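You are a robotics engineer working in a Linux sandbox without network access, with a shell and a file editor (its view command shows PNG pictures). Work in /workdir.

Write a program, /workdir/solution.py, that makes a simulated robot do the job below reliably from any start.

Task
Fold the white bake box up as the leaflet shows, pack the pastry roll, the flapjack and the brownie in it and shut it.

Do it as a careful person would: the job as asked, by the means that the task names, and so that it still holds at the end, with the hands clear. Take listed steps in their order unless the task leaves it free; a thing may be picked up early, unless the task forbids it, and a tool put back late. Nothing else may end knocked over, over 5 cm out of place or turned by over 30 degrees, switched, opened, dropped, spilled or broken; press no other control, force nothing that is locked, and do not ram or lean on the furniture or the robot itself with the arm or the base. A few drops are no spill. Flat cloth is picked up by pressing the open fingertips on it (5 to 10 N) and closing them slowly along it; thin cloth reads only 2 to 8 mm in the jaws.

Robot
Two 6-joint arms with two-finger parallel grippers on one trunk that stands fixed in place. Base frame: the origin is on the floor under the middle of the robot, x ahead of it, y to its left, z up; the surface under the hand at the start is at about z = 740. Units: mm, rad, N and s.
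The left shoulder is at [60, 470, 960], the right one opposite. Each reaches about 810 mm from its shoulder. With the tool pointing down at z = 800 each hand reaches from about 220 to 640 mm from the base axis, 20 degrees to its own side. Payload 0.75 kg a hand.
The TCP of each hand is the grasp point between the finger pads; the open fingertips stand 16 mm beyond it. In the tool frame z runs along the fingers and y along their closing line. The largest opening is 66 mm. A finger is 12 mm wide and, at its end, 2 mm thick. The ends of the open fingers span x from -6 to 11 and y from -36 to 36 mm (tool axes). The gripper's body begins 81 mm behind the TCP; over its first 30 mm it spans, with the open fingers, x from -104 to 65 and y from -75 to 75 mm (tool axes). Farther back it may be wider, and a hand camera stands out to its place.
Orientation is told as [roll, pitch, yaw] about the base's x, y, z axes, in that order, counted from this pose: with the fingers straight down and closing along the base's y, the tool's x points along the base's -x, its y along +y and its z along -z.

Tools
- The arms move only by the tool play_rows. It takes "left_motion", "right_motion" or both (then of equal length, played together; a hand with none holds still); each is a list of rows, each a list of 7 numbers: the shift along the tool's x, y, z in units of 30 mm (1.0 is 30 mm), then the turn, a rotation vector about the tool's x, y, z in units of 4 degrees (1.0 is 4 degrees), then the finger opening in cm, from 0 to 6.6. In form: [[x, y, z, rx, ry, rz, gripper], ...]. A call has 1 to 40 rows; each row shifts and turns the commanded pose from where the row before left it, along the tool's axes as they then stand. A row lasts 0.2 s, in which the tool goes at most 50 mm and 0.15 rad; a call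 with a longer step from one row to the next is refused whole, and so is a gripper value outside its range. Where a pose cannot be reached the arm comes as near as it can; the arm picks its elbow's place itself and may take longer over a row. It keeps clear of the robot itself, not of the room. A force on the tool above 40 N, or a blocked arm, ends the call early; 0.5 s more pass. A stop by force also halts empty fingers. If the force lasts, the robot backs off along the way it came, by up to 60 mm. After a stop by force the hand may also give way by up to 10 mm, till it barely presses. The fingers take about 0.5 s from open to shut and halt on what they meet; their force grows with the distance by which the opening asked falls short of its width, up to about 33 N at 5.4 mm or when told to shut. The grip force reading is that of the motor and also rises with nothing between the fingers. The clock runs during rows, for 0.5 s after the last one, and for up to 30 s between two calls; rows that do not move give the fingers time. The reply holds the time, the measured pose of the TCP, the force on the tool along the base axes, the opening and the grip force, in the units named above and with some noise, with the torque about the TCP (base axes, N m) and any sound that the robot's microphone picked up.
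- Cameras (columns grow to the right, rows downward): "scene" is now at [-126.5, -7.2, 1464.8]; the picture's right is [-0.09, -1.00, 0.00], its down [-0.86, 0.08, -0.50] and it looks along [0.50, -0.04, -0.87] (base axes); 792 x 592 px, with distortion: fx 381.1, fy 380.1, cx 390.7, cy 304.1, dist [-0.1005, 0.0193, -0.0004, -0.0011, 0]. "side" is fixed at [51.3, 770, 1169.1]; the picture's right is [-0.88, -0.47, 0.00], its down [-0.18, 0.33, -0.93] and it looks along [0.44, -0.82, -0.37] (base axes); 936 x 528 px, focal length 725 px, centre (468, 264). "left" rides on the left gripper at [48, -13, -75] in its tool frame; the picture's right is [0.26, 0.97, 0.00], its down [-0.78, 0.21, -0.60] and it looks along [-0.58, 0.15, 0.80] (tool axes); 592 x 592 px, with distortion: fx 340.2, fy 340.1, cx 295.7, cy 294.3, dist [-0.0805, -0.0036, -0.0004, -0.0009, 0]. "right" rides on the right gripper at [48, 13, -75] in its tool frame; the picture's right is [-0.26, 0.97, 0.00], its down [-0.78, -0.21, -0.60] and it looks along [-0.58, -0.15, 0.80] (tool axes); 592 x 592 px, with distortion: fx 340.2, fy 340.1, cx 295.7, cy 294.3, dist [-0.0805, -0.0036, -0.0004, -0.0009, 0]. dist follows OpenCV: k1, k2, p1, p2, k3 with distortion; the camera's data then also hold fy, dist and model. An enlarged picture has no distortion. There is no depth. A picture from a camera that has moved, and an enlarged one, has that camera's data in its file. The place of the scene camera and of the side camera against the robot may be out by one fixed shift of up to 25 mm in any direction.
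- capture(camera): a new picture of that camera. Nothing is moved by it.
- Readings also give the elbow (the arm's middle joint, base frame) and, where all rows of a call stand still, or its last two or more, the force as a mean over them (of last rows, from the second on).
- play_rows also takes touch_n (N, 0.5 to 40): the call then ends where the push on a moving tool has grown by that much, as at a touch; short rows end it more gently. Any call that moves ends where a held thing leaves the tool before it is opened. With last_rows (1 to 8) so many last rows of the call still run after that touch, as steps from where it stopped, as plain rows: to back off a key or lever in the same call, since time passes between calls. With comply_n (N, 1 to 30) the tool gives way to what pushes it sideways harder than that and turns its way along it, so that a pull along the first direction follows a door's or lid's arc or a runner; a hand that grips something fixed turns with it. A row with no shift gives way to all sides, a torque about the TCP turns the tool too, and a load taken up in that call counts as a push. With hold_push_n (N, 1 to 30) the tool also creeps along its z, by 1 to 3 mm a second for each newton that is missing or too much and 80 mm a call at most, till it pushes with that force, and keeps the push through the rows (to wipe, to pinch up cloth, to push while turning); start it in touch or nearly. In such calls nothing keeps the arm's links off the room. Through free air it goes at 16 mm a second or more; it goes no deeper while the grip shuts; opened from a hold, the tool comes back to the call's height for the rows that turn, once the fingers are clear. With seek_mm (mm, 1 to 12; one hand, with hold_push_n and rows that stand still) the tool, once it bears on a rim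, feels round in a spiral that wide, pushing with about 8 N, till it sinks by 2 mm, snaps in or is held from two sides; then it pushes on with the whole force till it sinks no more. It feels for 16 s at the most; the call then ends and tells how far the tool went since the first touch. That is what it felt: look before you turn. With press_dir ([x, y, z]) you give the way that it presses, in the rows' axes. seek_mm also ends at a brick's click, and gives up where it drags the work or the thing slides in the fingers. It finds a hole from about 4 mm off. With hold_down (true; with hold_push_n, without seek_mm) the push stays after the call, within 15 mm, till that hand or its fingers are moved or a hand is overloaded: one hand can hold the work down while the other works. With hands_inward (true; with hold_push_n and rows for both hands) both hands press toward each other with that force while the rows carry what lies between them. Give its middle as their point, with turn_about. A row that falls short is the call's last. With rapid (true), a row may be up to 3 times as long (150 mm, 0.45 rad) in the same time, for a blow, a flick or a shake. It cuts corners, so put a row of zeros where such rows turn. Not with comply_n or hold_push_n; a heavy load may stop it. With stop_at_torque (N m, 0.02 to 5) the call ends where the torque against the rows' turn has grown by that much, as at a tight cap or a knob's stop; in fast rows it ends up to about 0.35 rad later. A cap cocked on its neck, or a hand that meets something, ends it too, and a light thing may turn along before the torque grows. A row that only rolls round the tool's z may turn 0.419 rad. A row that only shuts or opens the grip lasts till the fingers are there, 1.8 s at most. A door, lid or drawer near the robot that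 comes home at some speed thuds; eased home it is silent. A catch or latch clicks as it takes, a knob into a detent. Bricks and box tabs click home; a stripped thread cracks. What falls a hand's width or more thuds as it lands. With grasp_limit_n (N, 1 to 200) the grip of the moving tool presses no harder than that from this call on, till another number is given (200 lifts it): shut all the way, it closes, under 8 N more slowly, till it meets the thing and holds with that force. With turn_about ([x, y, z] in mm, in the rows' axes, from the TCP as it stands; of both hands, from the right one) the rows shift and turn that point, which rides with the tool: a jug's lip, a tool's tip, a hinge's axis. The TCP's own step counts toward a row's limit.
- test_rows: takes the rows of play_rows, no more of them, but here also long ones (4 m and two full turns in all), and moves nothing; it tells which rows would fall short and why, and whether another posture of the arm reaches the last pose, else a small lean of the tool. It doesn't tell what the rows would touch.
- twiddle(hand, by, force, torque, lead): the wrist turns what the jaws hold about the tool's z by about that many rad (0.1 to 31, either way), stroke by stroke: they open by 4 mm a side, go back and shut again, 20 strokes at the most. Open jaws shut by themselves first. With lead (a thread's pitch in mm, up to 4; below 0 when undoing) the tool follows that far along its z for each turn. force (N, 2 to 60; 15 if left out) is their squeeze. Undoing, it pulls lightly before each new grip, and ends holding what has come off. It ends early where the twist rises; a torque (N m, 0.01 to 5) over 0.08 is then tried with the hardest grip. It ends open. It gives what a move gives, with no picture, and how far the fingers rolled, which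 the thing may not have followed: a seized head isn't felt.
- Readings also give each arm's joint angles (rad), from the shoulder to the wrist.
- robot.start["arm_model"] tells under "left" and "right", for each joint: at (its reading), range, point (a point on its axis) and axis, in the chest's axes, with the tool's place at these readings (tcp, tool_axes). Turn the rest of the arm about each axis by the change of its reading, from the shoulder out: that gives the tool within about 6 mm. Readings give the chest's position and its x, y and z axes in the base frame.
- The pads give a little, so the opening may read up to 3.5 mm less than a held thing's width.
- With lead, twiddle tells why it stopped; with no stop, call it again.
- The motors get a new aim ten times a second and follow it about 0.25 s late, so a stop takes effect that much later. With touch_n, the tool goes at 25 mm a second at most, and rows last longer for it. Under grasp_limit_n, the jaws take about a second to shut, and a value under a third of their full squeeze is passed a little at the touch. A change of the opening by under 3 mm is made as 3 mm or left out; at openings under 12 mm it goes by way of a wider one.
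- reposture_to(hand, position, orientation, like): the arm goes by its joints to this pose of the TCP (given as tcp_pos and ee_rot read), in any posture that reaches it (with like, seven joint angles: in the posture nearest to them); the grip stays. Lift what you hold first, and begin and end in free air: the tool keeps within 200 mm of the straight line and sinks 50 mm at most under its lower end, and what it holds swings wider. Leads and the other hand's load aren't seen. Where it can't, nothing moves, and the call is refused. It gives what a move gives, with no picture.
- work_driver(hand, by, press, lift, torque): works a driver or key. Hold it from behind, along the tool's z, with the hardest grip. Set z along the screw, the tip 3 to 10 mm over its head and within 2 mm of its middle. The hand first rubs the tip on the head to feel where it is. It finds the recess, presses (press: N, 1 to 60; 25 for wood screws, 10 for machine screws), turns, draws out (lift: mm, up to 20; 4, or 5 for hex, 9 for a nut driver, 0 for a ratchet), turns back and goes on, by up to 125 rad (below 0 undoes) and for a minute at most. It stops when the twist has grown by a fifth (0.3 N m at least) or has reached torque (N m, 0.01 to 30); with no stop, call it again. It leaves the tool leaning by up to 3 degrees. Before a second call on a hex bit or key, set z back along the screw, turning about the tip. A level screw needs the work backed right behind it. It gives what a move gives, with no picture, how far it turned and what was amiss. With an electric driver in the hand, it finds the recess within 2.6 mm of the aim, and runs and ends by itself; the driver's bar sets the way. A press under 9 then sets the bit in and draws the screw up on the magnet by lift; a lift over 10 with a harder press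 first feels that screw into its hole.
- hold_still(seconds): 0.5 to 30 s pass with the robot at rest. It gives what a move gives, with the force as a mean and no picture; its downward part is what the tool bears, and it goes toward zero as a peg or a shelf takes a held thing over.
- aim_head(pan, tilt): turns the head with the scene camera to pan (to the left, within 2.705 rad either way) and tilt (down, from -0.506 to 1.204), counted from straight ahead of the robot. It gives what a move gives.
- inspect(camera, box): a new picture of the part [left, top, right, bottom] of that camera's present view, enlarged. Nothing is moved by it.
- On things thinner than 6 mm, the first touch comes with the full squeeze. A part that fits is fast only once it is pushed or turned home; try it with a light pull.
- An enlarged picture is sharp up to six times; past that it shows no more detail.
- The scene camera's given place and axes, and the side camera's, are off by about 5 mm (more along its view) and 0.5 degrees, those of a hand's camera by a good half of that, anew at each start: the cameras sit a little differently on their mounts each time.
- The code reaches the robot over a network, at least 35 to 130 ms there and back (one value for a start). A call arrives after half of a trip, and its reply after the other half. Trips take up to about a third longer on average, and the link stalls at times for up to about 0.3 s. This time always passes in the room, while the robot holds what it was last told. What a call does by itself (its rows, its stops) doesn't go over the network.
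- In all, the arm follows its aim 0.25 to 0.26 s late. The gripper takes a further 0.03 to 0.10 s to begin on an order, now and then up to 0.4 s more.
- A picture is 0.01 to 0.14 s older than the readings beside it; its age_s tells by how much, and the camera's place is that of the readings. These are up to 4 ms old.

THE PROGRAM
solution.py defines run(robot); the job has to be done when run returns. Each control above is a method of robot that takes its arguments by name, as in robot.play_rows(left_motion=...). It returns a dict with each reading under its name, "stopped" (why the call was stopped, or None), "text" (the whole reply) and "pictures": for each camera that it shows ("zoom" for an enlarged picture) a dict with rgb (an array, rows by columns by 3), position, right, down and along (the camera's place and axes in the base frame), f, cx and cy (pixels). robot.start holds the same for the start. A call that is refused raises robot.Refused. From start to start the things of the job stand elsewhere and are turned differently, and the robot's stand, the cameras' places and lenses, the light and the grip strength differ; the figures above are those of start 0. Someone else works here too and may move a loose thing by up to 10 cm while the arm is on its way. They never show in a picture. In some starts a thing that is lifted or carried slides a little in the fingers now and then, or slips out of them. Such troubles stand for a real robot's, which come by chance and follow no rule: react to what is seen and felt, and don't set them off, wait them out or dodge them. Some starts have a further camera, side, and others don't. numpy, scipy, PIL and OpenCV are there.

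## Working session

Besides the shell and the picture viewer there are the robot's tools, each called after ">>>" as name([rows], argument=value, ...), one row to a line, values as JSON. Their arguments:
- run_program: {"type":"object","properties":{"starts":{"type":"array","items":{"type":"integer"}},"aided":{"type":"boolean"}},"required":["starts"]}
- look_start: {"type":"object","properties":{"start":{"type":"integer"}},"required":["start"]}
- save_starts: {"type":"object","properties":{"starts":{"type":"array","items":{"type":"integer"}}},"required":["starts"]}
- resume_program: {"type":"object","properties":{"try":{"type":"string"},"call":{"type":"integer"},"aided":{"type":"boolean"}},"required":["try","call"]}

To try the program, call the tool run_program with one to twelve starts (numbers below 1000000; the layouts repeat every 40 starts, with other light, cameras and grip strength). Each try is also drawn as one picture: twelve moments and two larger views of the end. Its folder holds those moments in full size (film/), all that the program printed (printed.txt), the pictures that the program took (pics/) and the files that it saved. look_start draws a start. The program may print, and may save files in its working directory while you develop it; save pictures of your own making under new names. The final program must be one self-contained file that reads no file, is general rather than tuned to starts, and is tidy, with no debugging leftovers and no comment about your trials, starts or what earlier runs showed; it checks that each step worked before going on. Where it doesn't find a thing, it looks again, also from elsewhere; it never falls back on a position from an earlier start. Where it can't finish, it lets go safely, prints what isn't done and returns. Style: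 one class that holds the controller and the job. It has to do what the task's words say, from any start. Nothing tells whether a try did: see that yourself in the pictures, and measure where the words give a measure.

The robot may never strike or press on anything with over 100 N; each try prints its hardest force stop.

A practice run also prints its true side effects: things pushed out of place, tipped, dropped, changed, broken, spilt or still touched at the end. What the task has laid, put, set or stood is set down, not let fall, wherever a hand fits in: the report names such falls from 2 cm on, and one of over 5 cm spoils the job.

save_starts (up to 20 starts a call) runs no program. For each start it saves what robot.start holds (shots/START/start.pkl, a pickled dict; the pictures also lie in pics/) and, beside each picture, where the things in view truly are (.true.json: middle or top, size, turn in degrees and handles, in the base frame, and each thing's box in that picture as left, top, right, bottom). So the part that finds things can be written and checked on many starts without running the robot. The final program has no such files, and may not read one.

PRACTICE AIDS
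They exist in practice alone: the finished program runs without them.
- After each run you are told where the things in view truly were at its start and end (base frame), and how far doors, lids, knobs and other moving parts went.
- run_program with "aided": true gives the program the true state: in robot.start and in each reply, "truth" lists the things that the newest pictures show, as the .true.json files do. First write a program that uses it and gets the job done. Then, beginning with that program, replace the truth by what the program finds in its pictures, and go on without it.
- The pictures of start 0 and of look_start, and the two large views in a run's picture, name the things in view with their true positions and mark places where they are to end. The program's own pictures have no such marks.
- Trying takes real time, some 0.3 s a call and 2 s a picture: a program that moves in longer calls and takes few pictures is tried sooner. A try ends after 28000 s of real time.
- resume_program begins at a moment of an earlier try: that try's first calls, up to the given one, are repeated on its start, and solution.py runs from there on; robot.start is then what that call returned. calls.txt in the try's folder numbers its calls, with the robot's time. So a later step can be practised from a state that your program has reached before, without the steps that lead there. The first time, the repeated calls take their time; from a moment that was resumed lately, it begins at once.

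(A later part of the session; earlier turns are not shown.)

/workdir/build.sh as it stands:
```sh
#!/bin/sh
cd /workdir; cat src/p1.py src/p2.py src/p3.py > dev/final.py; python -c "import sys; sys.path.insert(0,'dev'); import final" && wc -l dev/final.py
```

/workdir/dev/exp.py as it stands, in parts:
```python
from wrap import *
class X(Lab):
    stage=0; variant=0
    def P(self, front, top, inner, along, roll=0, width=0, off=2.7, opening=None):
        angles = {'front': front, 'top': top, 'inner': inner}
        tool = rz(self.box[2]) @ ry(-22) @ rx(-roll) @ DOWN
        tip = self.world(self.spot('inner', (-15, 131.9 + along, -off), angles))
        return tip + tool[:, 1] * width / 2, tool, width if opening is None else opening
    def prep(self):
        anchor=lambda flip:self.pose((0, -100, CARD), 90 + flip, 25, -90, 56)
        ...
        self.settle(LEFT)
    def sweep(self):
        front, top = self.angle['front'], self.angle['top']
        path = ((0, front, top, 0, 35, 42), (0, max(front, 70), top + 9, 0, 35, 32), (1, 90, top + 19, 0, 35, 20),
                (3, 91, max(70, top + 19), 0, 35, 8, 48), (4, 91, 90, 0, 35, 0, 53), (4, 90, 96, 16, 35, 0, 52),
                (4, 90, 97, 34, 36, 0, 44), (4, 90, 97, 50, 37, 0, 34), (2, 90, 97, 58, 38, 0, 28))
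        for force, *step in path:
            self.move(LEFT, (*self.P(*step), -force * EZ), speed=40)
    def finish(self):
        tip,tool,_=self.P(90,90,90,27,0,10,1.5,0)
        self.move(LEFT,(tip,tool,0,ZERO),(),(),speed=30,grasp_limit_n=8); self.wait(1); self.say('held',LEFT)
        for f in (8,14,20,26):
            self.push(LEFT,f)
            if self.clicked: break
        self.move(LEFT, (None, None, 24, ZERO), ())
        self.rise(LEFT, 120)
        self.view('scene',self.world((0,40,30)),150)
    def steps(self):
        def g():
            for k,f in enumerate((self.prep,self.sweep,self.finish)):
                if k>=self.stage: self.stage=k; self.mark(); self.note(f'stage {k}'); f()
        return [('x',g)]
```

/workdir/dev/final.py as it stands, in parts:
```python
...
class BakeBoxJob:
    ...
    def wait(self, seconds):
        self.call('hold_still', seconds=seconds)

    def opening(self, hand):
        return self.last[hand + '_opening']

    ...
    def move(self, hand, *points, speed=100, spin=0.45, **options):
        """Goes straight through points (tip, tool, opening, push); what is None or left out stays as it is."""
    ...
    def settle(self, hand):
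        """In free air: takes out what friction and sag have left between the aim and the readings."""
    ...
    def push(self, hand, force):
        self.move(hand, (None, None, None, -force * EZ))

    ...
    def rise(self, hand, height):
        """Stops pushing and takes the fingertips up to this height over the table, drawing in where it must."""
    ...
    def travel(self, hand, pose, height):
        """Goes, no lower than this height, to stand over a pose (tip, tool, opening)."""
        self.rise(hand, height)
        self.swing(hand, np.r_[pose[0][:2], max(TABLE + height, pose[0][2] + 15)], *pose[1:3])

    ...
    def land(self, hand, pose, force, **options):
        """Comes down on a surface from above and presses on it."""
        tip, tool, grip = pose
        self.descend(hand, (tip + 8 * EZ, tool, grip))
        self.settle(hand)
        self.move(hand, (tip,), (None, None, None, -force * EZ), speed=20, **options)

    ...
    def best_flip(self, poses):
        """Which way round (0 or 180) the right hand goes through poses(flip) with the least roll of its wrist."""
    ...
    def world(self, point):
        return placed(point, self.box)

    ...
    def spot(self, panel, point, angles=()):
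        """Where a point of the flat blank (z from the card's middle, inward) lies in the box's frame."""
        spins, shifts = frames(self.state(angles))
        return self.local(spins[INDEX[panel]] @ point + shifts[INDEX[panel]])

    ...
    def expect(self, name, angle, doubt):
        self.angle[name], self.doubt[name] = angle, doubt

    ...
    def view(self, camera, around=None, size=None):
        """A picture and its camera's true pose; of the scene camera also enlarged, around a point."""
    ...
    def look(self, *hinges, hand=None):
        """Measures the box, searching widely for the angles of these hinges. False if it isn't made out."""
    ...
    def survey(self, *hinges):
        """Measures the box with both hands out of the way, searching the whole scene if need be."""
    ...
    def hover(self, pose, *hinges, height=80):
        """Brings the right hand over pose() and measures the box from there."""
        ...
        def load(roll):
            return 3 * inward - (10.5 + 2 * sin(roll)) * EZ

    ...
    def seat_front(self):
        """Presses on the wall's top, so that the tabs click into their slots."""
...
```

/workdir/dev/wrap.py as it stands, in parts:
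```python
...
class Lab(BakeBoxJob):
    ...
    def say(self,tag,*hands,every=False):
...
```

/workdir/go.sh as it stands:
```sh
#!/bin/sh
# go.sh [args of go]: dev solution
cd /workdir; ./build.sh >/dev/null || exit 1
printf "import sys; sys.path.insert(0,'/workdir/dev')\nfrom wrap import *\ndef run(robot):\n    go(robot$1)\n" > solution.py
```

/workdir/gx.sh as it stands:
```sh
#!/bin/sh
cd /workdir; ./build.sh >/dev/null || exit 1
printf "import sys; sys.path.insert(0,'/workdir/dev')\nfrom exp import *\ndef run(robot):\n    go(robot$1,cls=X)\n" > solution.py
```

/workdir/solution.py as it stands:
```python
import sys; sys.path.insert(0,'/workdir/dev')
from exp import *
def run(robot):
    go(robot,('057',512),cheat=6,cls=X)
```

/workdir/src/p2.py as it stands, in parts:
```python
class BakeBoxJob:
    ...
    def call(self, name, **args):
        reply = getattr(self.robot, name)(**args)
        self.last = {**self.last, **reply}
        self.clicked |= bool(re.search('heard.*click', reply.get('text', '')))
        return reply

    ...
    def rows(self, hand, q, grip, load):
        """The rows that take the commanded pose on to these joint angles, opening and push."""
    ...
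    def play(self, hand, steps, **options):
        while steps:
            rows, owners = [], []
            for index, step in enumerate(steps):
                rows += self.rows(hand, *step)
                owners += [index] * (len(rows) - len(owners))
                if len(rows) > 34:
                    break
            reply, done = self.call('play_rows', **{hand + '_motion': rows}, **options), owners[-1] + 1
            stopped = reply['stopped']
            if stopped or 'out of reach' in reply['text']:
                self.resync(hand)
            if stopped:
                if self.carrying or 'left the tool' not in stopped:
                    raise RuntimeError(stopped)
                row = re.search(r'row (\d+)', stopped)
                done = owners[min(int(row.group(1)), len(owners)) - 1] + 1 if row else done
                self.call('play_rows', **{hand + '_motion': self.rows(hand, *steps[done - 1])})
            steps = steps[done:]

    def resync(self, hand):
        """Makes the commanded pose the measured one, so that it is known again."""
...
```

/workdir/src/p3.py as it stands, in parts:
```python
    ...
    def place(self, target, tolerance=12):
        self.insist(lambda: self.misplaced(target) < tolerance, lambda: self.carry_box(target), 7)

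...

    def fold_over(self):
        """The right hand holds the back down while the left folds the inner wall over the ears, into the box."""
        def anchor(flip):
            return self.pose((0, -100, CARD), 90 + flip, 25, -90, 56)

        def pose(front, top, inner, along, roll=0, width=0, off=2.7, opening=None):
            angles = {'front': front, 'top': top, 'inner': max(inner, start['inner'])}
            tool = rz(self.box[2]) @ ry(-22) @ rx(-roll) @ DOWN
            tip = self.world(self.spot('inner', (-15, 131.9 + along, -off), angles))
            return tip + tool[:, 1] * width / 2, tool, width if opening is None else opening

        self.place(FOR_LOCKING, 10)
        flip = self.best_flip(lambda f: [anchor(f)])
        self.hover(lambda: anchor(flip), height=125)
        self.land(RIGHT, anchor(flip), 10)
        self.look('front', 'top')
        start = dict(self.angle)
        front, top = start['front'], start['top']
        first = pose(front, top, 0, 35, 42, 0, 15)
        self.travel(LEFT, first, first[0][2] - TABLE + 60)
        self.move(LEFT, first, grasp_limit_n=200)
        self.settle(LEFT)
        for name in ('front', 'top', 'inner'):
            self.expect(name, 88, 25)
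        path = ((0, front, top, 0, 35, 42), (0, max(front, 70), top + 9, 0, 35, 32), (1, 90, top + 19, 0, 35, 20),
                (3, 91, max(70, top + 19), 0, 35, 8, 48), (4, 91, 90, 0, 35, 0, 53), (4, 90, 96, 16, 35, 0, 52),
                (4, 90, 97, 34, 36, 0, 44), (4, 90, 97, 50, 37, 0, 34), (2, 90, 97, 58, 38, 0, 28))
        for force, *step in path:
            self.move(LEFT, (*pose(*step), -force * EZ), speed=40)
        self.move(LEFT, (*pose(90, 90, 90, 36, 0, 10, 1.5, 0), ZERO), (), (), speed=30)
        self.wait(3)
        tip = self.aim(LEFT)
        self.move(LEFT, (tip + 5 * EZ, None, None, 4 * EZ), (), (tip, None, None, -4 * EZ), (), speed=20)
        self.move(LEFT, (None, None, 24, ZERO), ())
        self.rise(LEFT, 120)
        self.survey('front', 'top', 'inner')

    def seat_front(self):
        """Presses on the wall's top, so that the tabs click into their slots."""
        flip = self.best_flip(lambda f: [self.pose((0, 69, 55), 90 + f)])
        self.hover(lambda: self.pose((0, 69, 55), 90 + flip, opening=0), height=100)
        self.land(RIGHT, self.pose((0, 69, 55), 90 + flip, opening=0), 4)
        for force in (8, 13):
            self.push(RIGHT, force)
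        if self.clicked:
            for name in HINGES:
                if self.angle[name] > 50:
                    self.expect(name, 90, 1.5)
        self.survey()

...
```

>>> resume_program(try="057_start7", call=512, aided=true)

```text
start 7: the program ran to its end; ended at 1293 s after 47 calls; force stops 0; side effects: bake box back is still touched; picture: runs/058_start7/film.png
truly, at the start (base frame, mm): white bake box middle [437.0, -79.0, 741.0], turned 153.0 degrees; pastry roll middle [352.0, 209.0, 758.0], turned 114.0 degrees; white bake box inside top [436.0, -80.0, 743.0], turned 153.0 degrees; flapjack middle [422.0, 235.0, 755.0], turned 105.0 degrees; brownie middle [495.0, 262.0, 756.0], turned 118.0 degrees; white bake box right side middle [333.0, -26.0, 741.0], turned to 0.0 degrees (shut 90.0, open 0.0); white bake box right back ear middle [288.0, -114.0, 741.0], turned to 0.0 degrees (shut 90.0, open 0.0); white bake box back wall middle [392.0, -168.0, 741.0], turned to -0.0 degrees (shut 90.0, open 0.0); baking sheet middle [422.0, 235.0, 744.0], turned 110.0 degrees; white bake box right front ear middle [378.0, 63.0, 741.0], turned to -0.0 degrees (shut 90.0, open 0.0); white bake box right lid wing middle [252.0, -206.0, 741.0], turned to 0.0 degrees (shut 90.0, open 0.0); white bake box front wall middle [482.0, 10.0, 741.0], turned to -0.0 degrees (shut 90.0, open 0.0); white bake box lid middle [349.0, -252.0, 741.0], turned to 0.0 degrees (shut 90.0, open 0.0); white bake box wall top middle [495.0, 36.0, 741.0], turned to -0.0 degrees (shut 90.0, open 0.0); white bake box left side middle [541.0, -132.0, 741.0], turned to 0.0 degrees (shut 90.0, open 0.0); white bake box left back ear middle [496.0, -220.0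, 741.0], turned to 0.0 degrees (shut 90.0, open 0.0)
truly, at the end (base frame, mm): white bake box middle [378.0, -117.0, 741.0], turned -179.0 degrees; pastry roll middle [352.0, 209.0, 758.0], turned 114.0 degrees; white bake box inside top [378.0, -119.0, 743.0], turned -179.0 degrees; flapjack middle [422.0, 235.0, 755.0], turned 105.0 degrees; brownie middle [495.0, 262.0, 756.0], turned 118.0 degrees; white bake box back wall middle [380.0, -217.0, 741.0], turned to -0.0 degrees (shut 90.0, open 0.0); white bake box right back ear middle [313.0, -189.0, 771.0], turned to 90.4 degrees (shut 90.0, open 0.0); white bake box inner wall middle [377.0, -34.0, 803.0], turned to 37.1 degrees (shut 90.0, open 0.0); white bake box left back ear middle [446.0, -186.0, 770.0], turned to 89.9 degrees (shut 90.0, open 0.0); white bake box lid middle [382.0, -311.0, 742.0], turned to 0.5 degrees (shut 90.0, open 0.0); white bake box wall top middle [376.0, -12.0, 785.0], turned to 55.0 degrees (shut 90.0, open 0.0); white bake box right front ear middle [311.0, -47.0, 771.0], turned to 88.8 degrees (shut 90.0, open 0.0); white bake box front wall middle [377.0, -27.0, 762.0], turned to 51.8 degrees (shut 90.0, open 0.0); white bake box left front ear middle [442.0, -44.0, 770.0], turned to 87.9 degrees (shut 90.0, open 0.0); white bake box right lid wing middle [276.0, -316.0, 742.0], turned to 0.2 degrees (shut 90.0, open 0.0); white bake box left lid wing middle [488.0, -312.0, 742.0], turned to 0.2 degrees (shut 90.0, open 0.0)
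truly, parts that move: white bake box right side turns from 90 (shut) to 0 (open) degrees: 0 at the start, 0 to 90 on the way, 89.9 at the end; white bake box right back ear turns from 90 (shut) to 0 (open) degrees: 0 at the start, -1.7 to 153.6 on the way, 90.4 at the end; white bake box back wall turns from 90 (shut) to 0 (open) degrees: -0 at the start, -0.9 to 5.6 on the way, -0 at the end; white bake box right front ear turns from 90 (shut) to 0 (open) degrees: -0 at the start, -2.4 to 150.7 on the way, 88.8 at the end; white bake box right lid wing turns from 90 (shut) to 0 (open) degrees: 0 at the start, 0 to 0.2 on the way, 0.2 at the end; white bake box front wall turns from 90 (shut) to 0 (open) degrees: -0 at the start, -1 to 91.1 on the way, 51.8 at the end; white bake box lid turns from 90 (shut) to 0 (open) degrees: 0 at the start, -0.1 to 0.5 on the way, 0.5 at the end; white bake box wall top turns from 90 (shut) to 0 (open) degrees: -0 at the start, -0.5 to 95.6 on the way, 55 at the end
ended at step 10 call 559 time 1292.8
```

```bash
cd /workdir; ./lg 058 535 600 v | sed 's/box [-0-9,]* err [-0-9,.]*//' | cut -c1-200
```

```text
[535] look fr to .88/.88/.88: 
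[537] ~swing<travel<prep:  | l -15,131,138 lag -1,1,-2 w0 g0
[538] ~prep<g:  | l -15,131,78 lag -0,0,2 w0 g0
[541] stage 1
[542] ~sweep<g:  | l -15,119,80 lag -0,2,-2 w0 g0
[543] ~sweep<g:  fr74 | l -15,81,90 lag -0,4,-4 w0 g0
[544] ~sweep<g:  TILT1 fr91 to45 in6 LFE97 RFE96 | l -15,44,82 lag 1,5,-5 w0 g0
[545] ~sweep<g:  to62 in14 LFE99 RFE99 | l -14,58,66 lag -1,0,-2 w49 g0
[546] ~sweep<g:  to67 in34 LS86 RS86 | l -15,58,55 lag -1,2,-4 w53 g0
[547] ~sweep<g:  to73 in45 LFE94 RFE94 | l -15,60,41 lag -0,-0,-3 w53 g0
[548] ~sweep<g:  fr88 to88 in49 LS89 LFE89 RS89 RFE90 | l -15,60,30 lag -1,-0,-6 w44 g0
[549] ~sweep<g:  in60 | l -15,62,22 lag -2,-1,-4 w34 g1
[550] ~sweep<g:  fr89 to94 in62 | l -15,63,19 lag -1,1,-5 w27 g2
[550] stage 2
[551] ~finish<g:  TILT6 in64 ba6 | l -15,71,26 lag -2,-7,3 w22 g7
[552] held:  TILT6 | l -15,71,26 lag -2,-7,3 w22 g7
[553] ~push<finish:  TILT2 ba2 | l -15,71,26 lag -7,-3,-4 w22 g6
[554] ~push<finish:  ba-0 | l -15,71,26 lag -9,-1,-9 w23 g8
[555] ~push<finish:  | l -15,71,26 lag -9,-1,-9 w23 g7
[556] ~push<finish:  | l -15,71,26 lag -9,-1,-10 w23 g8
[557] ~finish<g:  TILT2 in66 ba2 | l -15,71,26 lag -8,-2,-4 w22 g6
[558] ~rise<finish:  fr52 to55 in37 ba-0 | l -15,71,120 lag 1,2,2 w23 g0
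```

```bash
cd /workdir && python - <<'E'
s=open('dev/exp.py').read()
a=s.index("    def finish"); b=s.index("    def steps")
s=s[:a]+'''    def finish(self):
        tip,tool,_=self.P(90,90,90,36,0,10,1.5,0)
        self.move(LEFT,(tip,tool,0,ZERO),(),(),speed=30,grasp_limit_n=200); self.wait(1); self.say('held',LEFT)
        self.move(LEFT,(),(),grasp_limit_n=8); self.say('light',LEFT)
        for f in (8,14,20,26):
            self.push(LEFT,f)
            if self.clicked: break
        self.view('scene',self.world((0,40,30)),150)
        self.move(LEFT, (None, None, 24, ZERO), ())
        self.rise(LEFT, 120)
        self.view('scene',self.world((0,40,30)),150)
'''+s[b:]
open('dev/exp.py','w').write(s)
E
./gx.sh ",('058',550),cheat=6"
```

```text
(no output)
```

>>> resume_program(try="057_start7", call=550, aided=true)

```text
start 7: the program ran to its end; ended at 1331 s after 21 calls; force stops 1, the hardest at 40 N; side effects: none; picture: runs/059_start7/film.png
truly, at the start (base frame, mm): white bake box middle [437.0, -79.0, 741.0], turned 153.0 degrees; pastry roll middle [352.0, 209.0, 758.0], turned 114.0 degrees; white bake box inside top [436.0, -80.0, 743.0], turned 153.0 degrees; flapjack middle [422.0, 235.0, 755.0], turned 105.0 degrees; brownie middle [495.0, 262.0, 756.0], turned 118.0 degrees; white bake box right side middle [333.0, -26.0, 741.0], turned to 0.0 degrees (shut 90.0, open 0.0); white bake box right back ear middle [288.0, -114.0, 741.0], turned to 0.0 degrees (shut 90.0, open 0.0); white bake box back wall middle [392.0, -168.0, 741.0], turned to -0.0 degrees (shut 90.0, open 0.0); baking sheet middle [422.0, 235.0, 744.0], turned 110.0 degrees; white bake box right front ear middle [378.0, 63.0, 741.0],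 turned to -0.0 degrees (shut 90.0, open 0.0); white bake box right lid wing middle [252.0, -206.0, 741.0], turned to 0.0 degrees (shut 90.0, open 0.0); white bake box front wall middle [482.0, 10.0, 741.0], turned to -0.0 degrees (shut 90.0, open 0.0); white bake box lid middle [349.0, -252.0, 741.0], turned to 0.0 degrees (shut 90.0, open 0.0); white bake box wall top middle [495.0, 36.0, 741.0], turned to -0.0 degrees (shut 90.0, open 0.0); white bake box left side middle [541.0, -132.0, 741.0], turned to 0.0 degrees (shut 90.0, open 0.0); white bake box left back ear middle [496.0, -220.0, 741.0], turned to 0.0 degrees (shut 90.0, open 0.0)
truly, at the end (base frame, mm): white bake box middle [377.0, -90.0, 742.0], turned 180.0 degrees; pastry roll middle [352.0, 209.0, 758.0], turned 114.0 degrees; white bake box inside top [377.0, -92.0, 743.0], turned 180.0 degrees; flapjack middle [422.0, 235.0, 755.0], turned 105.0 degrees; brownie middle [495.0, 262.0, 756.0], turned 118.0 degrees; white bake box lid flap middle [377.0, -374.0, 751.0], turned to 1.3 degrees (shut 90.0, open 0.0); orange t-shirt middle [584.0, 554.0, 775.0], its own corners (two of the hem, then the upper outer ends) [[644.0, 578.0, 741.0], [593.0, 531.0, 741.0], [478.0, 565.0, 741.0], [560.0, 593.0, 741.0]], the middle of its top edge [568.0, 575.0, 817.0], 17% lying open; white bake box right lid wing middle [271.0, -288.0, 746.0], turned to 0.3 degrees (shut 90.0, open 0.0); baking sheet middle [422.0, 235.0, 744.0], turned 110.0 degrees; white bake box lid middle [377.0, -284.0, 745.0], turned to 3.9 degrees (shut 90.0, open 0.0); lens cloth middle [537.0, -776.0, 756.0], its own corners [[509.0, -702.0, 741.0], [517.0, -783.0, 741.0], [601.0, -892.0, 741.0], [479.0, -802.0, 741.0]], 24%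 lying open; white bake box left lid wing middle [484.0, -288.0, 746.0], turned to 0.3 degrees (shut 90.0, open 0.0); white bake box back wall middle [377.0, -190.0, 742.0], turned to -0.9 degrees (shut 90.0, open 0.0); white bake box right back ear middle [311.0, -161.0, 771.0], turned to 90.2 degrees (shut 90.0, open 0.0)
truly, parts that move: white bake box right side turns from 90 (shut) to 0 (open) degrees: 0 at the start, 0 to 89 on the way, 82.2 at the end; white bake box right back ear turns from 90 (shut) to 0 (open) degrees: 0 at the start, 0 to 90.4 on the way, 90.2 at the end; white bake box back wall turns from 90 (shut) to 0 (open) degrees: -0 at the start, -1 to 1.1 on the way, -0.9 at the end; white bake box right front ear turns from 90 (shut) to 0 (open) degrees: -0 at the start, -0 to 98.7 on the way, 87.9 at the end; white bake box right lid wing turns from 90 (shut) to 0 (open) degrees: 0 at the start, 0 to 0.3 on the way, 0.3 at the end; white bake box front wall turns from 90 (shut) to 0 (open) degrees: -0 at the start, -0 to 91.1 on the way, 89.2 at the end; white bake box lid turns from 90 (shut) to 0 (open) degrees: 0 at the start, -0.1 to 23.7 on the way, 3.9 at the end; white bake box wall top turns from 90 (shut) to 0 (open) degrees: -0 at the start, -0 to 66.4 on the way, 56.2 at the end
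[558] stopped, as stopped in row 2 (left hand): the force on the tool passed its limit at 40 N (the readings are from after the stop); the commanded pose is now the measured one; not done: x
ended at step 10 call 571 time 1331.0
```

```bash
cd /workdir; ./lg 059 535 600 v | sed 's/box [-0-9,]* err [-0-9,.]*//' | cut -c1-200
```

```text
[550] stage 2
[551] ~finish<g:  TILT1 to66 in114 | l -15,71,17 lag 0,1,-2 w8 g26
[552] held:  TILT1 | l -15,71,17 lag 0,1,-2 w8 g26
[553] ~finish<g:  TILT1 | l -15,71,17 lag 0,1,-2 w9 g10
[553] light:  TILT1 | l -15,71,17 lag 0,1,-2 w9 g10
[554] ~push<finish:  TILT1 | l -15,71,17 lag 0,1,-3 w9 g9
[555] ~push<finish:  | l -15,71,17 lag -1,2,-7 w9 g7
[556] ~push<finish:  | l -15,71,17 lag -4,3,-13 w9 g8
[557] STOP stopped in row 2 (left hand): the force on the tool passed its limit at 40 N (the readings are from after the stop); the commanded pose is now the measured one
[558] ~push<finish:  | l -19,74,4 lag 0,0,0 w9 g7
[560] ~squeeze<withdraw:  to60 | l -19,74,4 lag 0,-1,2 w19 g1
[561] ~rise<park:  TILT24 to56 in110 li24 | l -19,74,110 lag -2,5,-20 w21 g10
[564] ~swing<park<withdraw:  li6 LS84 LFE88 RS82 RFE88 | l -63,619,210 lag 3,1,3 w66 g0
[567] ~squeeze<withdraw:  | r 3,-96,6 lag 0,-0,-0 w66 g0
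[568] ~rise<park:  in68 li4 | r 3,-96,119 lag -0,-1,-2 w66 g0
[570] ~swing<park<withdraw:  | r -68,-441,210 lag 2,1,0 w66 g0
```

```bash
cd /workdir && python - <<'E'
s=open('dev/exp.py').read()
a=s.index("    def sweep"); b=s.index("    def steps")
s=s[:a]+'''    def sweep(self):
        front, top = self.angle['front'], self.angle['top']
        self.box[1]+=DY
        import final; final.TABLE+=DZ
        self.move(LEFT,self.P(front, top, 0, 35, 42, 53, 25))
        self.move(LEFT,self.P(front, top, 0, 35, 42, 53, 15)); self.settle(LEFT)
        path = ((0, front, top, 0, 35, 42, 53), (0, max(front, 70), top + 9, 0, 35, 32, 53), (1, 89, top + 19, 0, 35, 20, 53),
                (2, 86, 73, 0, 35, 8, 53), (3, 84, 96, 0, 35, 0, 53), (4, 86, 98, 16, 35, 0, 52),
                (4, 89, 97, 34, 36, 0, 44), (4, 90, 97, 50, 37, 0, 34), (2, 90, 97, 58, 38, 0, 28))
        for force, *step in path:
            self.move(LEFT, (*self.P(*step), -force * EZ), speed=40)
    def finish(self):
        tip,tool,_=self.P(90,90,90,38,0,10,1.5,0)
        self.move(LEFT,(tip,tool,0,-4*EZ),(),(),speed=30,grasp_limit_n=200); self.wait(3); self.say('held',LEFT)
        for up in (4,-5):
            self.move(LEFT,(tip+(up>0)*5*EZ,None,None,up*EZ),(),speed=20)
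        self.view('scene',self.world((0,40,30)),150)
        self.move(LEFT, (None, None, 45, ZERO), ())
        self.rise(LEFT, 120)
        import final; final.TABLE-=DZ
        for n in ('front','top','inner'): self.expect(n,90,5)
        self.survey('front','top','inner'); self.seat_front()
'''+s[b:]
s=s.replace("class X(Lab):","DY=0; DZ=0\nclass X(Lab):")
open('dev/exp.py','w').write(s)
E
./gx.sh ",('058',541),cheat=6"
```

```text
(no output)
```

>>> resume_program(try="058_start7", call=541, aided=true)

```text
start 7: the program ran to its end; ended at 1382 s after 50 calls; force stops 0; side effects: none; picture: runs/060_start7/film.png
truly, at the start (base frame, mm): white bake box middle [437.0, -79.0, 741.0], turned 153.0 degrees; pastry roll middle [352.0, 209.0, 758.0], turned 114.0 degrees; white bake box inside top [436.0, -80.0, 743.0], turned 153.0 degrees; flapjack middle [422.0, 235.0, 755.0], turned 105.0 degrees; brownie middle [495.0, 262.0, 756.0], turned 118.0 degrees; white bake box right side middle [333.0, -26.0, 741.0], turned to 0.0 degrees (shut 90.0, open 0.0); white bake box right back ear middle [288.0, -114.0, 741.0], turned to 0.0 degrees (shut 90.0, open 0.0); white bake box back wall middle [392.0, -168.0, 741.0], turned to -0.0 degrees (shut 90.0, open 0.0); baking sheet middle [422.0, 235.0, 744.0], turned 110.0 degrees; white bake box right front ear middle [378.0, 63.0, 741.0], turned to -0.0 degrees (shut 90.0, open 0.0); white bake box right lid wing middle [252.0, -206.0, 741.0], turned to 0.0 degrees (shut 90.0, open 0.0); white bake box front wall middle [482.0, 10.0, 741.0], turned to -0.0 degrees (shut 90.0, open 0.0); white bake box lid middle [349.0, -252.0, 741.0], turned to 0.0 degrees (shut 90.0, open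 0.0); white bake box wall top middle [495.0, 36.0, 741.0], turned to -0.0 degrees (shut 90.0, open 0.0); white bake box left side middle [541.0, -132.0, 741.0], turned to 0.0 degrees (shut 90.0, open 0.0); white bake box left back ear middle [496.0, -220.0, 741.0], turned to 0.0 degrees (shut 90.0, open 0.0)
truly, at the end (base frame, mm): white bake box middle [383.0, -123.0, 742.0], turned 180.0 degrees; pastry roll middle [352.0, 209.0, 758.0], turned 114.0 degrees; white bake box inside top [383.0, -125.0, 743.0], turned 180.0 degrees; flapjack middle [422.0, 235.0, 755.0], turned 105.0 degrees; brownie middle [495.0, 262.0, 756.0], turned 118.0 degrees; white bake box lid flap middle [381.0, -407.0, 742.0], turned to 0.1 degrees (shut 90.0, open 0.0); orange t-shirt middle [584.0, 554.0, 775.0], its own corners (two of the hem, then the upper outer ends) [[644.0, 578.0, 741.0], [593.0, 531.0, 741.0], [478.0, 565.0, 741.0], [560.0, 593.0, 741.0]], the middle of its top edge [568.0, 575.0, 817.0], 17% lying open; white bake box right lid wing middle [275.0, -320.0, 742.0], turned to 0.3 degrees (shut 90.0, open 0.0); white bake box lid middle [382.0, -317.0, 741.0], turned to 0.0 degrees (shut 90.0, open 0.0); baking sheet middle [422.0, 235.0, 744.0], turned 110.0 degrees; white bake box left lid wing middle [488.0, -321.0, 742.0], turned to 0.2 degrees (shut 90.0, open 0.0); lens cloth middle [537.0, -776.0, 756.0], its own corners [[509.0, -702.0, 741.0], [517.0, -783.0, 741.0], [601.0, -892.0, 741.0], [479.0, -802.0, 741.0]], 24% lying open; white bake box back wall middle [382.0, -223.0, 741.0], turned to -0.0 degrees (shut 90.0, open 0.0); white bake box right back ear middle [316.0, -193.0, 771.0], turned to 90.3 degrees (shut 90.0, open 0.0); white bake box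 left back ear middle [448.0, -194.0, 770.0], turned to 89.9 degrees (shut 90.0, open 0.0)
truly, parts that move: white bake box right side turns from 90 (shut) to 0 (open) degrees: 0 at the start, 0 to 90.4 on the way, 82.4 at the end; white bake box right back ear turns from 90 (shut) to 0 (open) degrees: 0 at the start, 0 to 90.4 on the way, 90.3 at the end; white bake box back wall turns from 90 (shut) to 0 (open) degrees: -0 at the start, -0.1 to 0.9 on the way, -0 at the end; white bake box right front ear turns from 90 (shut) to 0 (open) degrees: -0 at the start, -0 to 99.2 on the way, 88.9 at the end; white bake box right lid wing turns from 90 (shut) to 0 (open) degrees: 0 at the start, 0 to 0.3 on the way, 0.3 at the end; white bake box front wall turns from 90 (shut) to 0 (open) degrees: -0 at the start, -0 to 91.4 on the way, 47 at the end; white bake box lid turns from 90 (shut) to 0 (open) degrees: 0 at the start, 0 to 0.9 on the way, 0 at the end; white bake box wall top turns from 90 (shut) to 0 (open) degrees: -0 at the start, -0 to 59.7 on the way, 33.3 at the end
ended at step 10 call 591 time 1382.0
```

```bash
cd /workdir; ./lg 060 535 600 v | sed 's/box [-0-9,]* err [-0-9,.]*//' | cut -c1-200
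```

```text
[541] stage 1
[542] ~sweep<g:  | l -8,160,59 lag -0,0,-1 w53 g0
[543] ~sweep<g:  | l -8,151,61 lag -0,4,-3 w53 g0
[547] ~sweep<g:  | l -8,139,64 lag 1,1,1 w53 g0
[548] ~sweep<g:  TILT1 fr74 to30 | l -10,103,77 lag 3,1,-0 w53 g0
[549] ~sweep<g:  TILT1 fr91 to42 in5 LFE95 RFE95 | l -12,71,74 lag 4,3,-1 w52 g0
[550] ~sweep<g:  to56 in9 LFE100 RFE99 | l -14,66,67 lag 4,2,1 w52 g0
[551] ~sweep<g:  to52 in37 | l -15,64,55 lag 4,1,4 w52 g0
[552] ~sweep<g:  to41 in65 LFE97 RFE96 | l -15,63,43 lag 5,-1,6 w52 g0
[553] ~sweep<g:  fr88 to50 in83 LFE90 RS85 RFE90 | l -15,61,31 lag 4,1,1 w44 g0
[554] ~sweep<g:  in93 LS85 | l -15,62,22 lag 1,-2,4 w34 g2
[555] STOP stopped in row 1 (left hand): the held thing left the tool; the commanded pose is now the measured one
[557] ~sweep<g:  in104 RS87 | l -15,63,19 lag 2,1,1 w26 g2
[557] stage 2
[558] ~finish<g:  fr90 to59 in121 LS88 | l -15,71,15 lag 4,-0,3 w8 g26
[559] held:  | l -15,71,15 lag 4,-0,4 w8 g26
[560] ~finish<g:  TILT2 | l -15,71,20 lag 2,1,4 w8 g26
[561] ~finish<g:  | l -15,71,15 lag 2,1,4 w8 g26
[563] ~finish<g:  fr88 to48 in105 | l -15,71,15 lag 0,2,-6 w45 g1
[564] ~rise<finish:  fr52 to33 in70 LFE88 RS82 RFE87 | l -15,71,120 lag 3,-1,1 w45 g0
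[567] ~swing<park<survey:  LS84 | l -63,619,210 lag 1,2,2 w66 g0
[569] ~rise<park:  | r -0,-100,80 lag 7,5,21 w56 g0
[571] ~swing<park<survey:  | r -68,-441,210 lag -1,2,9 w66 g0
[573] look fr to in .71/.71/.79:  to33(90) in70(82)
[573] CHEAT to in
[576] ~swing<travel<hover:  | r 0,69,100 lag 3,-2,1 w0 g21
[578] look r .90/.91: 
[579] ~descend<land:  fr50 in76 | r -0,69,63 lag 1,-1,2 w0 g21
[583] ~land<seat_front:  fr46 to37 in87 LS90 LFE91 RS90 RFE90 | r -0,69,55 lag 0,0,-1 w0 g22
[584] ~push<seat_front:  | r -0,69,55 lag 0,0,-1 w0 g21
[585] ~push<seat_front:  LFE93 RFE92 | r -0,69,55 lag 0,-0,-1 w0 g21
[586] ~rise<park:  to33 in70 LS84 LFE88 RS82 RFE89 | r -0,69,92 lag 0,1,-3 w0 g21
[589] ~swing<park<survey:  | r -70,-437,210 lag -2,-0,-0 w66 g0
[591] look .91/.91: 
```

```bash
cd /workdir && python - <<'E'
s=open('src/p2.py').read()
s=s.replace("""            if stopped or 'out of reach' in reply['text']:
                self.resync(hand)
            if stopped:
                if self.carrying or 'left the tool' not in stopped:
                    raise RuntimeError(stopped)
""","""            if stopped or 'out of reach' in reply['text']:
                self.resync(hand)
            if stopped:
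                other = HANDS[hand == LEFT]
                kept = self.goal[other], self.grip[other], self.load[other]
                self.resync(other)
                if self.carrying or 'left the tool' not in stopped:
                    raise RuntimeError(stopped)
                self.call('play_rows', **{other + '_motion': self.rows(other, *kept)})
""")
open('src/p2.py','w').write(s)
s=open('dev/exp.py').read()
a=s.index("        path = "); b=s.index("        for force, *step")
s=s[:a]+'''        path = ((0, front, top, 0, 35, 42, 53), (0, max(front, 70), top + 9, 0, 35, 32, 53), (0, 89, top + 19, 0, 35, 22, 53),
                (2, 86, 72, 0, 25, 22, 42), (8, 84, 104, 0, 13, 22, 26), (9, 84, 104, 0, 13, 22, 26), (4, 88, 98, 8, 35, 0, 52),
                (4, 90, 97, 34, 36, 0, 44), (4, 90, 97, 50, 37, 0, 34), (2, 90, 97, 58, 38, 0, 28))
'''+s[b:]
open('dev/exp.py','w').write(s)
E
./gx.sh ",('058',541),cheat=6"; grep -n "555\|554\|556" runs/060_start7/calls.txt | head -5
```

```text
237:237 556.3 s play_rows
554:554 1285.2 s play_rows
555:555 1286.5 s play_rows
556:556 1287.3 s reposture_to
```

>>> resume_program(try="058_start7", call=541, aided=true)

```text
start 7: the program ran to its end; ended at 1382 s after 49 calls; force stops 0; side effects: none; picture: runs/061_start7/film.png
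truly, at the start (base frame, mm): white bake box middle [437.0, -79.0, 741.0], turned 153.0 degrees; pastry roll middle [352.0, 209.0, 758.0], turned 114.0 degrees; white bake box inside top [436.0, -80.0, 743.0], turned 153.0 degrees; flapjack middle [422.0, 235.0, 755.0], turned 105.0 degrees; brownie middle [495.0, 262.0, 756.0], turned 118.0 degrees; white bake box right side middle [333.0, -26.0, 741.0], turned to 0.0 degrees (shut 90.0, open 0.0); white bake box right back ear middle [288.0, -114.0, 741.0], turned to 0.0 degrees (shut 90.0, open 0.0); white bake box back wall middle [392.0, -168.0, 741.0], turned to -0.0 degrees (shut 90.0, open 0.0); baking sheet middle [422.0, 235.0, 744.0], turned 110.0 degrees; white bake box right front ear middle [378.0, 63.0, 741.0], turned to -0.0 degrees (shut 90.0, open 0.0); white bake box right lid wing middle [252.0, -206.0, 741.0], turned to 0.0 degrees (shut 90.0, open 0.0); white bake box front wall middle [482.0, 10.0, 741.0], turned to -0.0 degrees (shut 90.0, open 0.0); white bake box lid middle [349.0, -252.0, 741.0], turned to 0.0 degrees (shut 90.0, open 0.0); white bake box wall top middle [495.0, 36.0, 741.0], turned to -0.0 degrees (shut 90.0, open 0.0); white bake box left side middle [541.0, -132.0, 741.0], turned to 0.0 degrees (shut 90.0, open 0.0); white bake box left back ear middle [496.0, -220.0, 741.0], turned to 0.0 degrees (shut 90.0, open 0.0)
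truly, at the end (base frame, mm): white bake box middle [383.0, -122.0, 741.0], turned 179.0 degrees; pastry roll middle [352.0, 209.0, 758.0], turned 114.0 degrees; white bake box inside top [383.0, -123.0, 743.0], turned 179.0 degrees; flapjack middle [422.0, 235.0, 755.0], turned 105.0 degrees; brownie middle [495.0, 262.0, 756.0], turned 118.0 degrees; white bake box lid flap middle [378.0, -406.0, 742.0], turned to 0.1 degrees (shut 90.0, open 0.0); orange t-shirt middle [584.0, 554.0, 775.0], its own corners (two of the hem, then the upper outer ends) [[644.0, 578.0, 741.0], [593.0, 531.0, 741.0], [478.0, 565.0, 741.0], [560.0, 593.0, 741.0]], the middle of its top edge [568.0, 575.0, 817.0], 17% lying open; white bake box right lid wing middle [273.0, -318.0, 742.0], turned to 0.2 degrees (shut 90.0, open 0.0); white bake box lid middle [380.0, -316.0, 742.0], turned to 0.0 degrees (shut 90.0, open 0.0); baking sheet middle [422.0, 235.0, 744.0], turned 110.0 degrees; white bake box left lid wing middle [486.0, -321.0, 742.0], turned to 0.2 degrees (shut 90.0, open 0.0); lens cloth middle [537.0, -776.0, 756.0], its own corners [[509.0, -702.0, 741.0], [517.0, -783.0, 741.0], [601.0, -892.0, 741.0], [479.0, -802.0, 741.0]], 24% lying open; white bake box back wall middle [381.0, -222.0, 741.0], turned to 0.0 degrees (shut 90.0, open 0.0); white bake box right back ear middle [318.0, -191.0, 767.0], turned to 90.4 degrees (shut 90.0, open 0.0); white bake box left back ear middle [445.0, -193.0, 767.0], turned to 89.9 degrees (shut 90.0, open 0.0)
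truly, parts that move: white bake box right side turns from 90 (shut) to 0 (open) degrees: 0 at the start, 0 to 90.1 on the way, 89.2 at the end; white bake box right back ear turns from 90 (shut) to 0 (open) degrees: 0 at the start, 0 to 90.4 on the way, 90.4 at the end; white bake box back wall turns from 90 (shut) to 0 (open) degrees: -0 at the start, -0.1 to 2.1 on the way, 0 at the end; white bake box right front ear turns from 90 (shut) to 0 (open) degrees: -0 at the start, -0 to 97.2 on the way, 89.6 at the end; white bake box right lid wing turns from 90 (shut) to 0 (open) degrees: 0 at the start, 0 to 0.2 on the way, 0.2 at the end; white bake box front wall turns from 90 (shut) to 0 (open) degrees: -0 at the start, -0 to 91 on the way, 89.4 at the end; white bake box lid turns from 90 (shut) to 0 (open) degrees: 0 at the start, 0 to 0.5 on the way, 0 at the end; white bake box wall top turns from 90 (shut) to 0 (open) degrees: -0 at the start, -0 to 97.5 on the way, 89.6 at the end
ended at step 10 call 590 time 1381.9
```

```bash
cd /workdir; ./lg 061 535 600 v | sed 's/box [-0-9,]* err [-0-9,.]*//' | cut -c1-200
```

```text
[541] stage 1
[542] ~sweep<g:  | l -8,160,59 lag -0,0,-1 w53 g0
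[543] ~sweep<g:  | l -8,151,61 lag -1,3,-2 w53 g0
[547] ~sweep<g:  | l -8,139,64 lag 1,1,1 w53 g0
[548] ~sweep<g:  TILT1 fr74 to30 | l -10,103,77 lag 3,2,0 w53 g0
[549] ~sweep<g:  TILT2 fr91 to40 in5 ba2 LFE94 RFE95 | l -11,70,74 lag 4,2,2 w52 g0
[550] ~sweep<g:  to51 in9 ba-0 LFE96 RFE97 | l -12,69,60 lag 4,-1,4 w42 g0
[551] ~sweep<g:  fr83 to93 in13 LS90 LFE89 RS90 RFE90 | l -13,72,48 lag 3,-0,-0 w27 g3
[552] ~sweep<g:  in17 | l -13,72,48 lag 4,-0,-1 w27 g4
[553] ~sweep<g:  fr89 to96 | l -15,61,46 lag 3,4,-4 w52 g0
[554] ~sweep<g:  in35 | l -15,60,30 lag 3,1,-1 w44 g1
[555] ~sweep<g:  in51 | l -15,62,22 lag 0,0,-4 w34 g1
[556] ~sweep<g:  in58 | l -15,63,19 lag 1,0,-3 w27 g2
[556] stage 2
[557] ~finish<g:  to83 in83 | l -15,71,15 lag 1,-3,2 w18 g21
[558] held:  to78 in91 | l -15,71,15 lag 1,-2,3 w16 g17
[559] ~finish<g:  TILT2 to70 in110 ba2 LS88 RS88 | l -15,71,20 lag 1,1,3 w8 g25
[560] ~finish<g:  to72 in108 ba-0 | l -15,71,15 lag 1,1,2 w8 g26
[562] ~finish<g:  to76 in103 | l -15,71,15 lag 1,4,-8 w45 g0
[563] ~rise<finish:  | l -15,71,120 lag 3,0,4 w45 g0
[566] ~swing<park<survey:  to79 in100 | l -63,619,210 lag 2,0,3 w66 g0
[568] ~rise<park:  | r -0,-100,80 lag 0,1,-0 w56 g0
[570] ~swing<park<survey:  | r -68,-441,210 lag -0,0,0 w66 g0
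[572] look fr to in .78/.78/.76:  to79(92) in100(90) RS89(84)
[572] CHEAT to in
[575] ~swing<travel<hover:  | r 0,69,100 lag -0,-2,-0 w0 g22
[577] look r .87/.86: 
[578] ~descend<land:  | r 0,69,63 lag -0,-0,-2 w0 g21
[582] <> heard: click, click
[582] ~land<seat_front:  to81 in98 | r 0,69,55 lag -0,-1,-1 w0 g22
[583] ~push<seat_front:  to82 in97 | r 0,69,55 lag -1,-1,-1 w0 g21
[584] ~push<seat_front:  to89 in90 | r 0,69,55 lag -0,-2,-2 w0 g21
[585] ~rise<park:  | r -0,69,78 lag -1,-1,1 w0 g21
[588] ~swing<park<survey:  | r -66,-442,210 lag 0,1,2 w66 g0
[590] look .88/.88: 
```

```bash
cd /workdir && python - <<'E'
s=open('src/p3.py').read()
a=s.index("    def fold_over(self):"); b=s.index("    def seat_front")
s=s[:a]+'''    def fold_over(self):
        """The right hand holds the back down while the left folds the inner wall over the ears, into the box.

        One fingertip does the folding and sets the upper crease first, by pressing close to it; the other stands
        outside the front wall, and at last both squeeze the wall, so that its tabs come over their slots.
        """
        def anchor(flip):
            return self.pose((0, -100, CARD), 90 + flip, 25, -90, 56)

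        def pose(front, top, inner, along, roll, width, off=2.7):
            tool = rz(self.box[2]) @ ry(-22) @ rx(-roll) @ DOWN
            tip = self.spot('inner', (-15, 131.9 + along, -off), {'front': front, 'top': top, 'inner': inner})
            return self.world(tip) + tool[:, 1] * width / 2, tool, width

        self.place(FOR_LOCKING, 10)
        flip = self.best_flip(lambda f: [anchor(f)])
        self.hover(lambda: anchor(flip), height=125)
        self.land(RIGHT, anchor(flip), 10)
        self.look('front', 'top')
        front, top = self.angle['front'], self.angle['top']
        first = pose(front, top, 0, 35, 42, 53, 15)
        self.travel(LEFT, first, first[0][2] - TABLE + 60)
        self.move(LEFT, first, grasp_limit_n=200)
        self.settle(LEFT)
        for name in ('front', 'top', 'inner'):
            self.expect(name, 88, 25)
        path = ((0, front, top, 0, 35, 42, 53), (0, max(front, 70), top + 9, 0, 35, 32, 53),
                (0, 89, top + 19, 0, 35, 22, 53), (2, 86, 72, 0, 25, 22, 42), (8, 84, 104, 0, 13, 22, 26),
                (10, 84, 104, 0, 13, 22, 26), (4, 88, 98, 8, 35, 0, 52), (4, 90, 97, 34, 36, 0, 44),
                (4, 90, 97, 50, 37, 0, 34), (2, 90, 97, 58, 38, 0, 28))
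        for force, *step in path:
            self.move(LEFT, (*pose(*step), -force * EZ), speed=40)
        tip = pose(90, 90, 90, 38, 0, 10, 1.5)[0]
        self.move(LEFT, (tip, None, 0, -4 * EZ), (), (), speed=30)
        self.wait(3)
        for _ in range(3):
            self.move(LEFT, (tip + 5 * EZ, None, None, 4 * EZ), (), (), (tip, None, None, -5 * EZ), (), speed=20)
            if self.opening(LEFT) < 11:
                break
        self.move(LEFT, (None, None, 45, ZERO), ())
        self.rise(LEFT, 120)
        self.survey('front', 'top', 'inner')

'''+s[b:]
s=s.replace("for force in (8, 13):","for force in (8, 13, 16):")
open('src/p3.py','w').write(s)
E
cat >> dev/exp.py <<'E'
E
python - <<'E'
import pickle,glob
d=pickle.load(open('/workdir/runs/061_start7/mark556.pkl','rb')); print(d['step'],d['calls'])
E
./go.sh ",('057',512),until=14,cheat=6"
```

```text
10 556
```

>>> resume_program(try="057_start7", call=512, aided=true)

```text
start 7: the program ran to its end; ended at 2099 s after 418 calls; force stops 1, the hardest at 45 N; side effects: none; picture: runs/062_start7/film.png
truly, at the start (base frame, mm): white bake box middle [437.0, -79.0, 741.0], turned 153.0 degrees; pastry roll middle [352.0, 209.0, 758.0], turned 114.0 degrees; white bake box inside top [436.0, -80.0, 743.0], turned 153.0 degrees; flapjack middle [422.0, 235.0, 755.0], turned 105.0 degrees; brownie middle [495.0, 262.0, 756.0], turned 118.0 degrees; white bake box right side middle [333.0, -26.0, 741.0], turned to 0.0 degrees (shut 90.0, open 0.0); white bake box right back ear middle [288.0, -114.0, 741.0], turned to 0.0 degrees (shut 90.0, open 0.0); white bake box back wall middle [392.0, -168.0, 741.0], turned to -0.0 degrees (shut 90.0, open 0.0); baking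 sheet middle [422.0, 235.0, 744.0], turned 110.0 degrees; white bake box right front ear middle [378.0, 63.0, 741.0], turned to -0.0 degrees (shut 90.0, open 0.0); white bake box right lid wing middle [252.0, -206.0, 741.0], turned to 0.0 degrees (shut 90.0, open 0.0); white bake box front wall middle [482.0, 10.0, 741.0], turned to -0.0 degrees (shut 90.0, open 0.0); white bake box lid middle [349.0, -252.0, 741.0], turned to 0.0 degrees (shut 90.0, open 0.0); white bake box wall top middle [495.0, 36.0, 741.0], turned to -0.0 degrees (shut 90.0, open 0.0); white bake box left side middle [541.0, -132.0, 741.0], turned to 0.0 degrees (shut 90.0, open 0.0); white bake box left back ear middle [496.0, -220.0, 741.0], turned to 0.0 degrees (shut 90.0, open 0.0)
truly, at the end (base frame, mm): white bake box middle [369.0, -138.0, 741.0], turned -161.0 degrees; pastry roll middle [352.0, 209.0, 758.0], turned 114.0 degrees; white bake box inside top [369.0, -139.0, 743.0], turned -161.0 degrees; flapjack middle [422.0, 235.0, 755.0], turned 105.0 degrees; brownie middle [495.0, 262.0, 756.0], turned 118.0 degrees; white bake box lid flap middle [445.0, -357.0, 866.0], turned to 56.1 degrees (shut 90.0, open 0.0); white bake box right lid wing middle [343.0, -323.0, 825.0], turned to 95.1 degrees (shut 90.0, open 0.0); white bake box lid middle [426.0, -302.0, 807.0], turned to -0.1 degrees (shut 90.0, open 0.0); orange t-shirt middle [584.0, 554.0, 775.0], its own corners (two of the hem, then the upper outer ends) [[644.0, 578.0, 741.0], [593.0, 531.0, 741.0], [478.0, 565.0, 741.0], [560.0, 593.0, 741.0]], the middle of its top edge [568.0, 575.0, 817.0], 17% lying open; baking sheet middle [422.0, 235.0, 744.0], turned 110.0 degrees; lens cloth middle [537.0, -776.0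, 756.0], its own corners [[509.0, -702.0, 741.0], [517.0, -783.0, 741.0], [601.0, -892.0, 741.0], [479.0, -802.0, 741.0]], 24% lying open; white bake box left lid wing middle [506.0, -266.0, 825.0], turned to 90.3 degrees (shut 90.0, open 0.0); white bake box right back ear middle [332.0, -225.0, 767.0], turned to 89.8 degrees (shut 90.0, open 0.0); white bake box back wall middle [400.0, -228.0, 756.0], turned to 33.3 degrees (shut 90.0, open 0.0); white bake box right side middle [282.0, -168.0, 767.0], turned to 89.2 degrees (shut 90.0, open 0.0)
truly, parts that move: white bake box right side turns from 90 (shut) to 0 (open) degrees: 0 at the start, 0 to 90.5 on the way, 89.2 at the end; white bake box right back ear turns from 90 (shut) to 0 (open) degrees: 0 at the start, 0 to 90.4 on the way, 89.8 at the end; white bake box back wall turns from 90 (shut) to 0 (open) degrees: -0 at the start, -0.6 to 74 on the way, 33.3 at the end; white bake box right front ear turns from 90 (shut) to 0 (open) degrees: -0 at the start, -0 to 97.4 on the way, 89.6 at the end; white bake box right lid wing turns from 90 (shut) to 0 (open) degrees: 0 at the start, 0 to 159.8 on the way, 95.1 at the end; white bake box front wall turns from 90 (shut) to 0 (open) degrees: -0 at the start, -0 to 91 on the way, 89.4 at the end; white bake box lid turns from 90 (shut) to 0 (open) degrees: 0 at the start, -0.1 to 3.7 on the way, -0.1 at the end; white bake box wall top turns from 90 (shut) to 0 (open) degrees: -0 at the start, -0 to 97.3 on the way, 89.8 at the end
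[670] trying again, as stopped in row 1 (right hand): the force on the tool passed its limit at 45 N (the readings are from after the stop); the commanded pose is now the measured one
ended at step 14 call 930 time 2099.3
```

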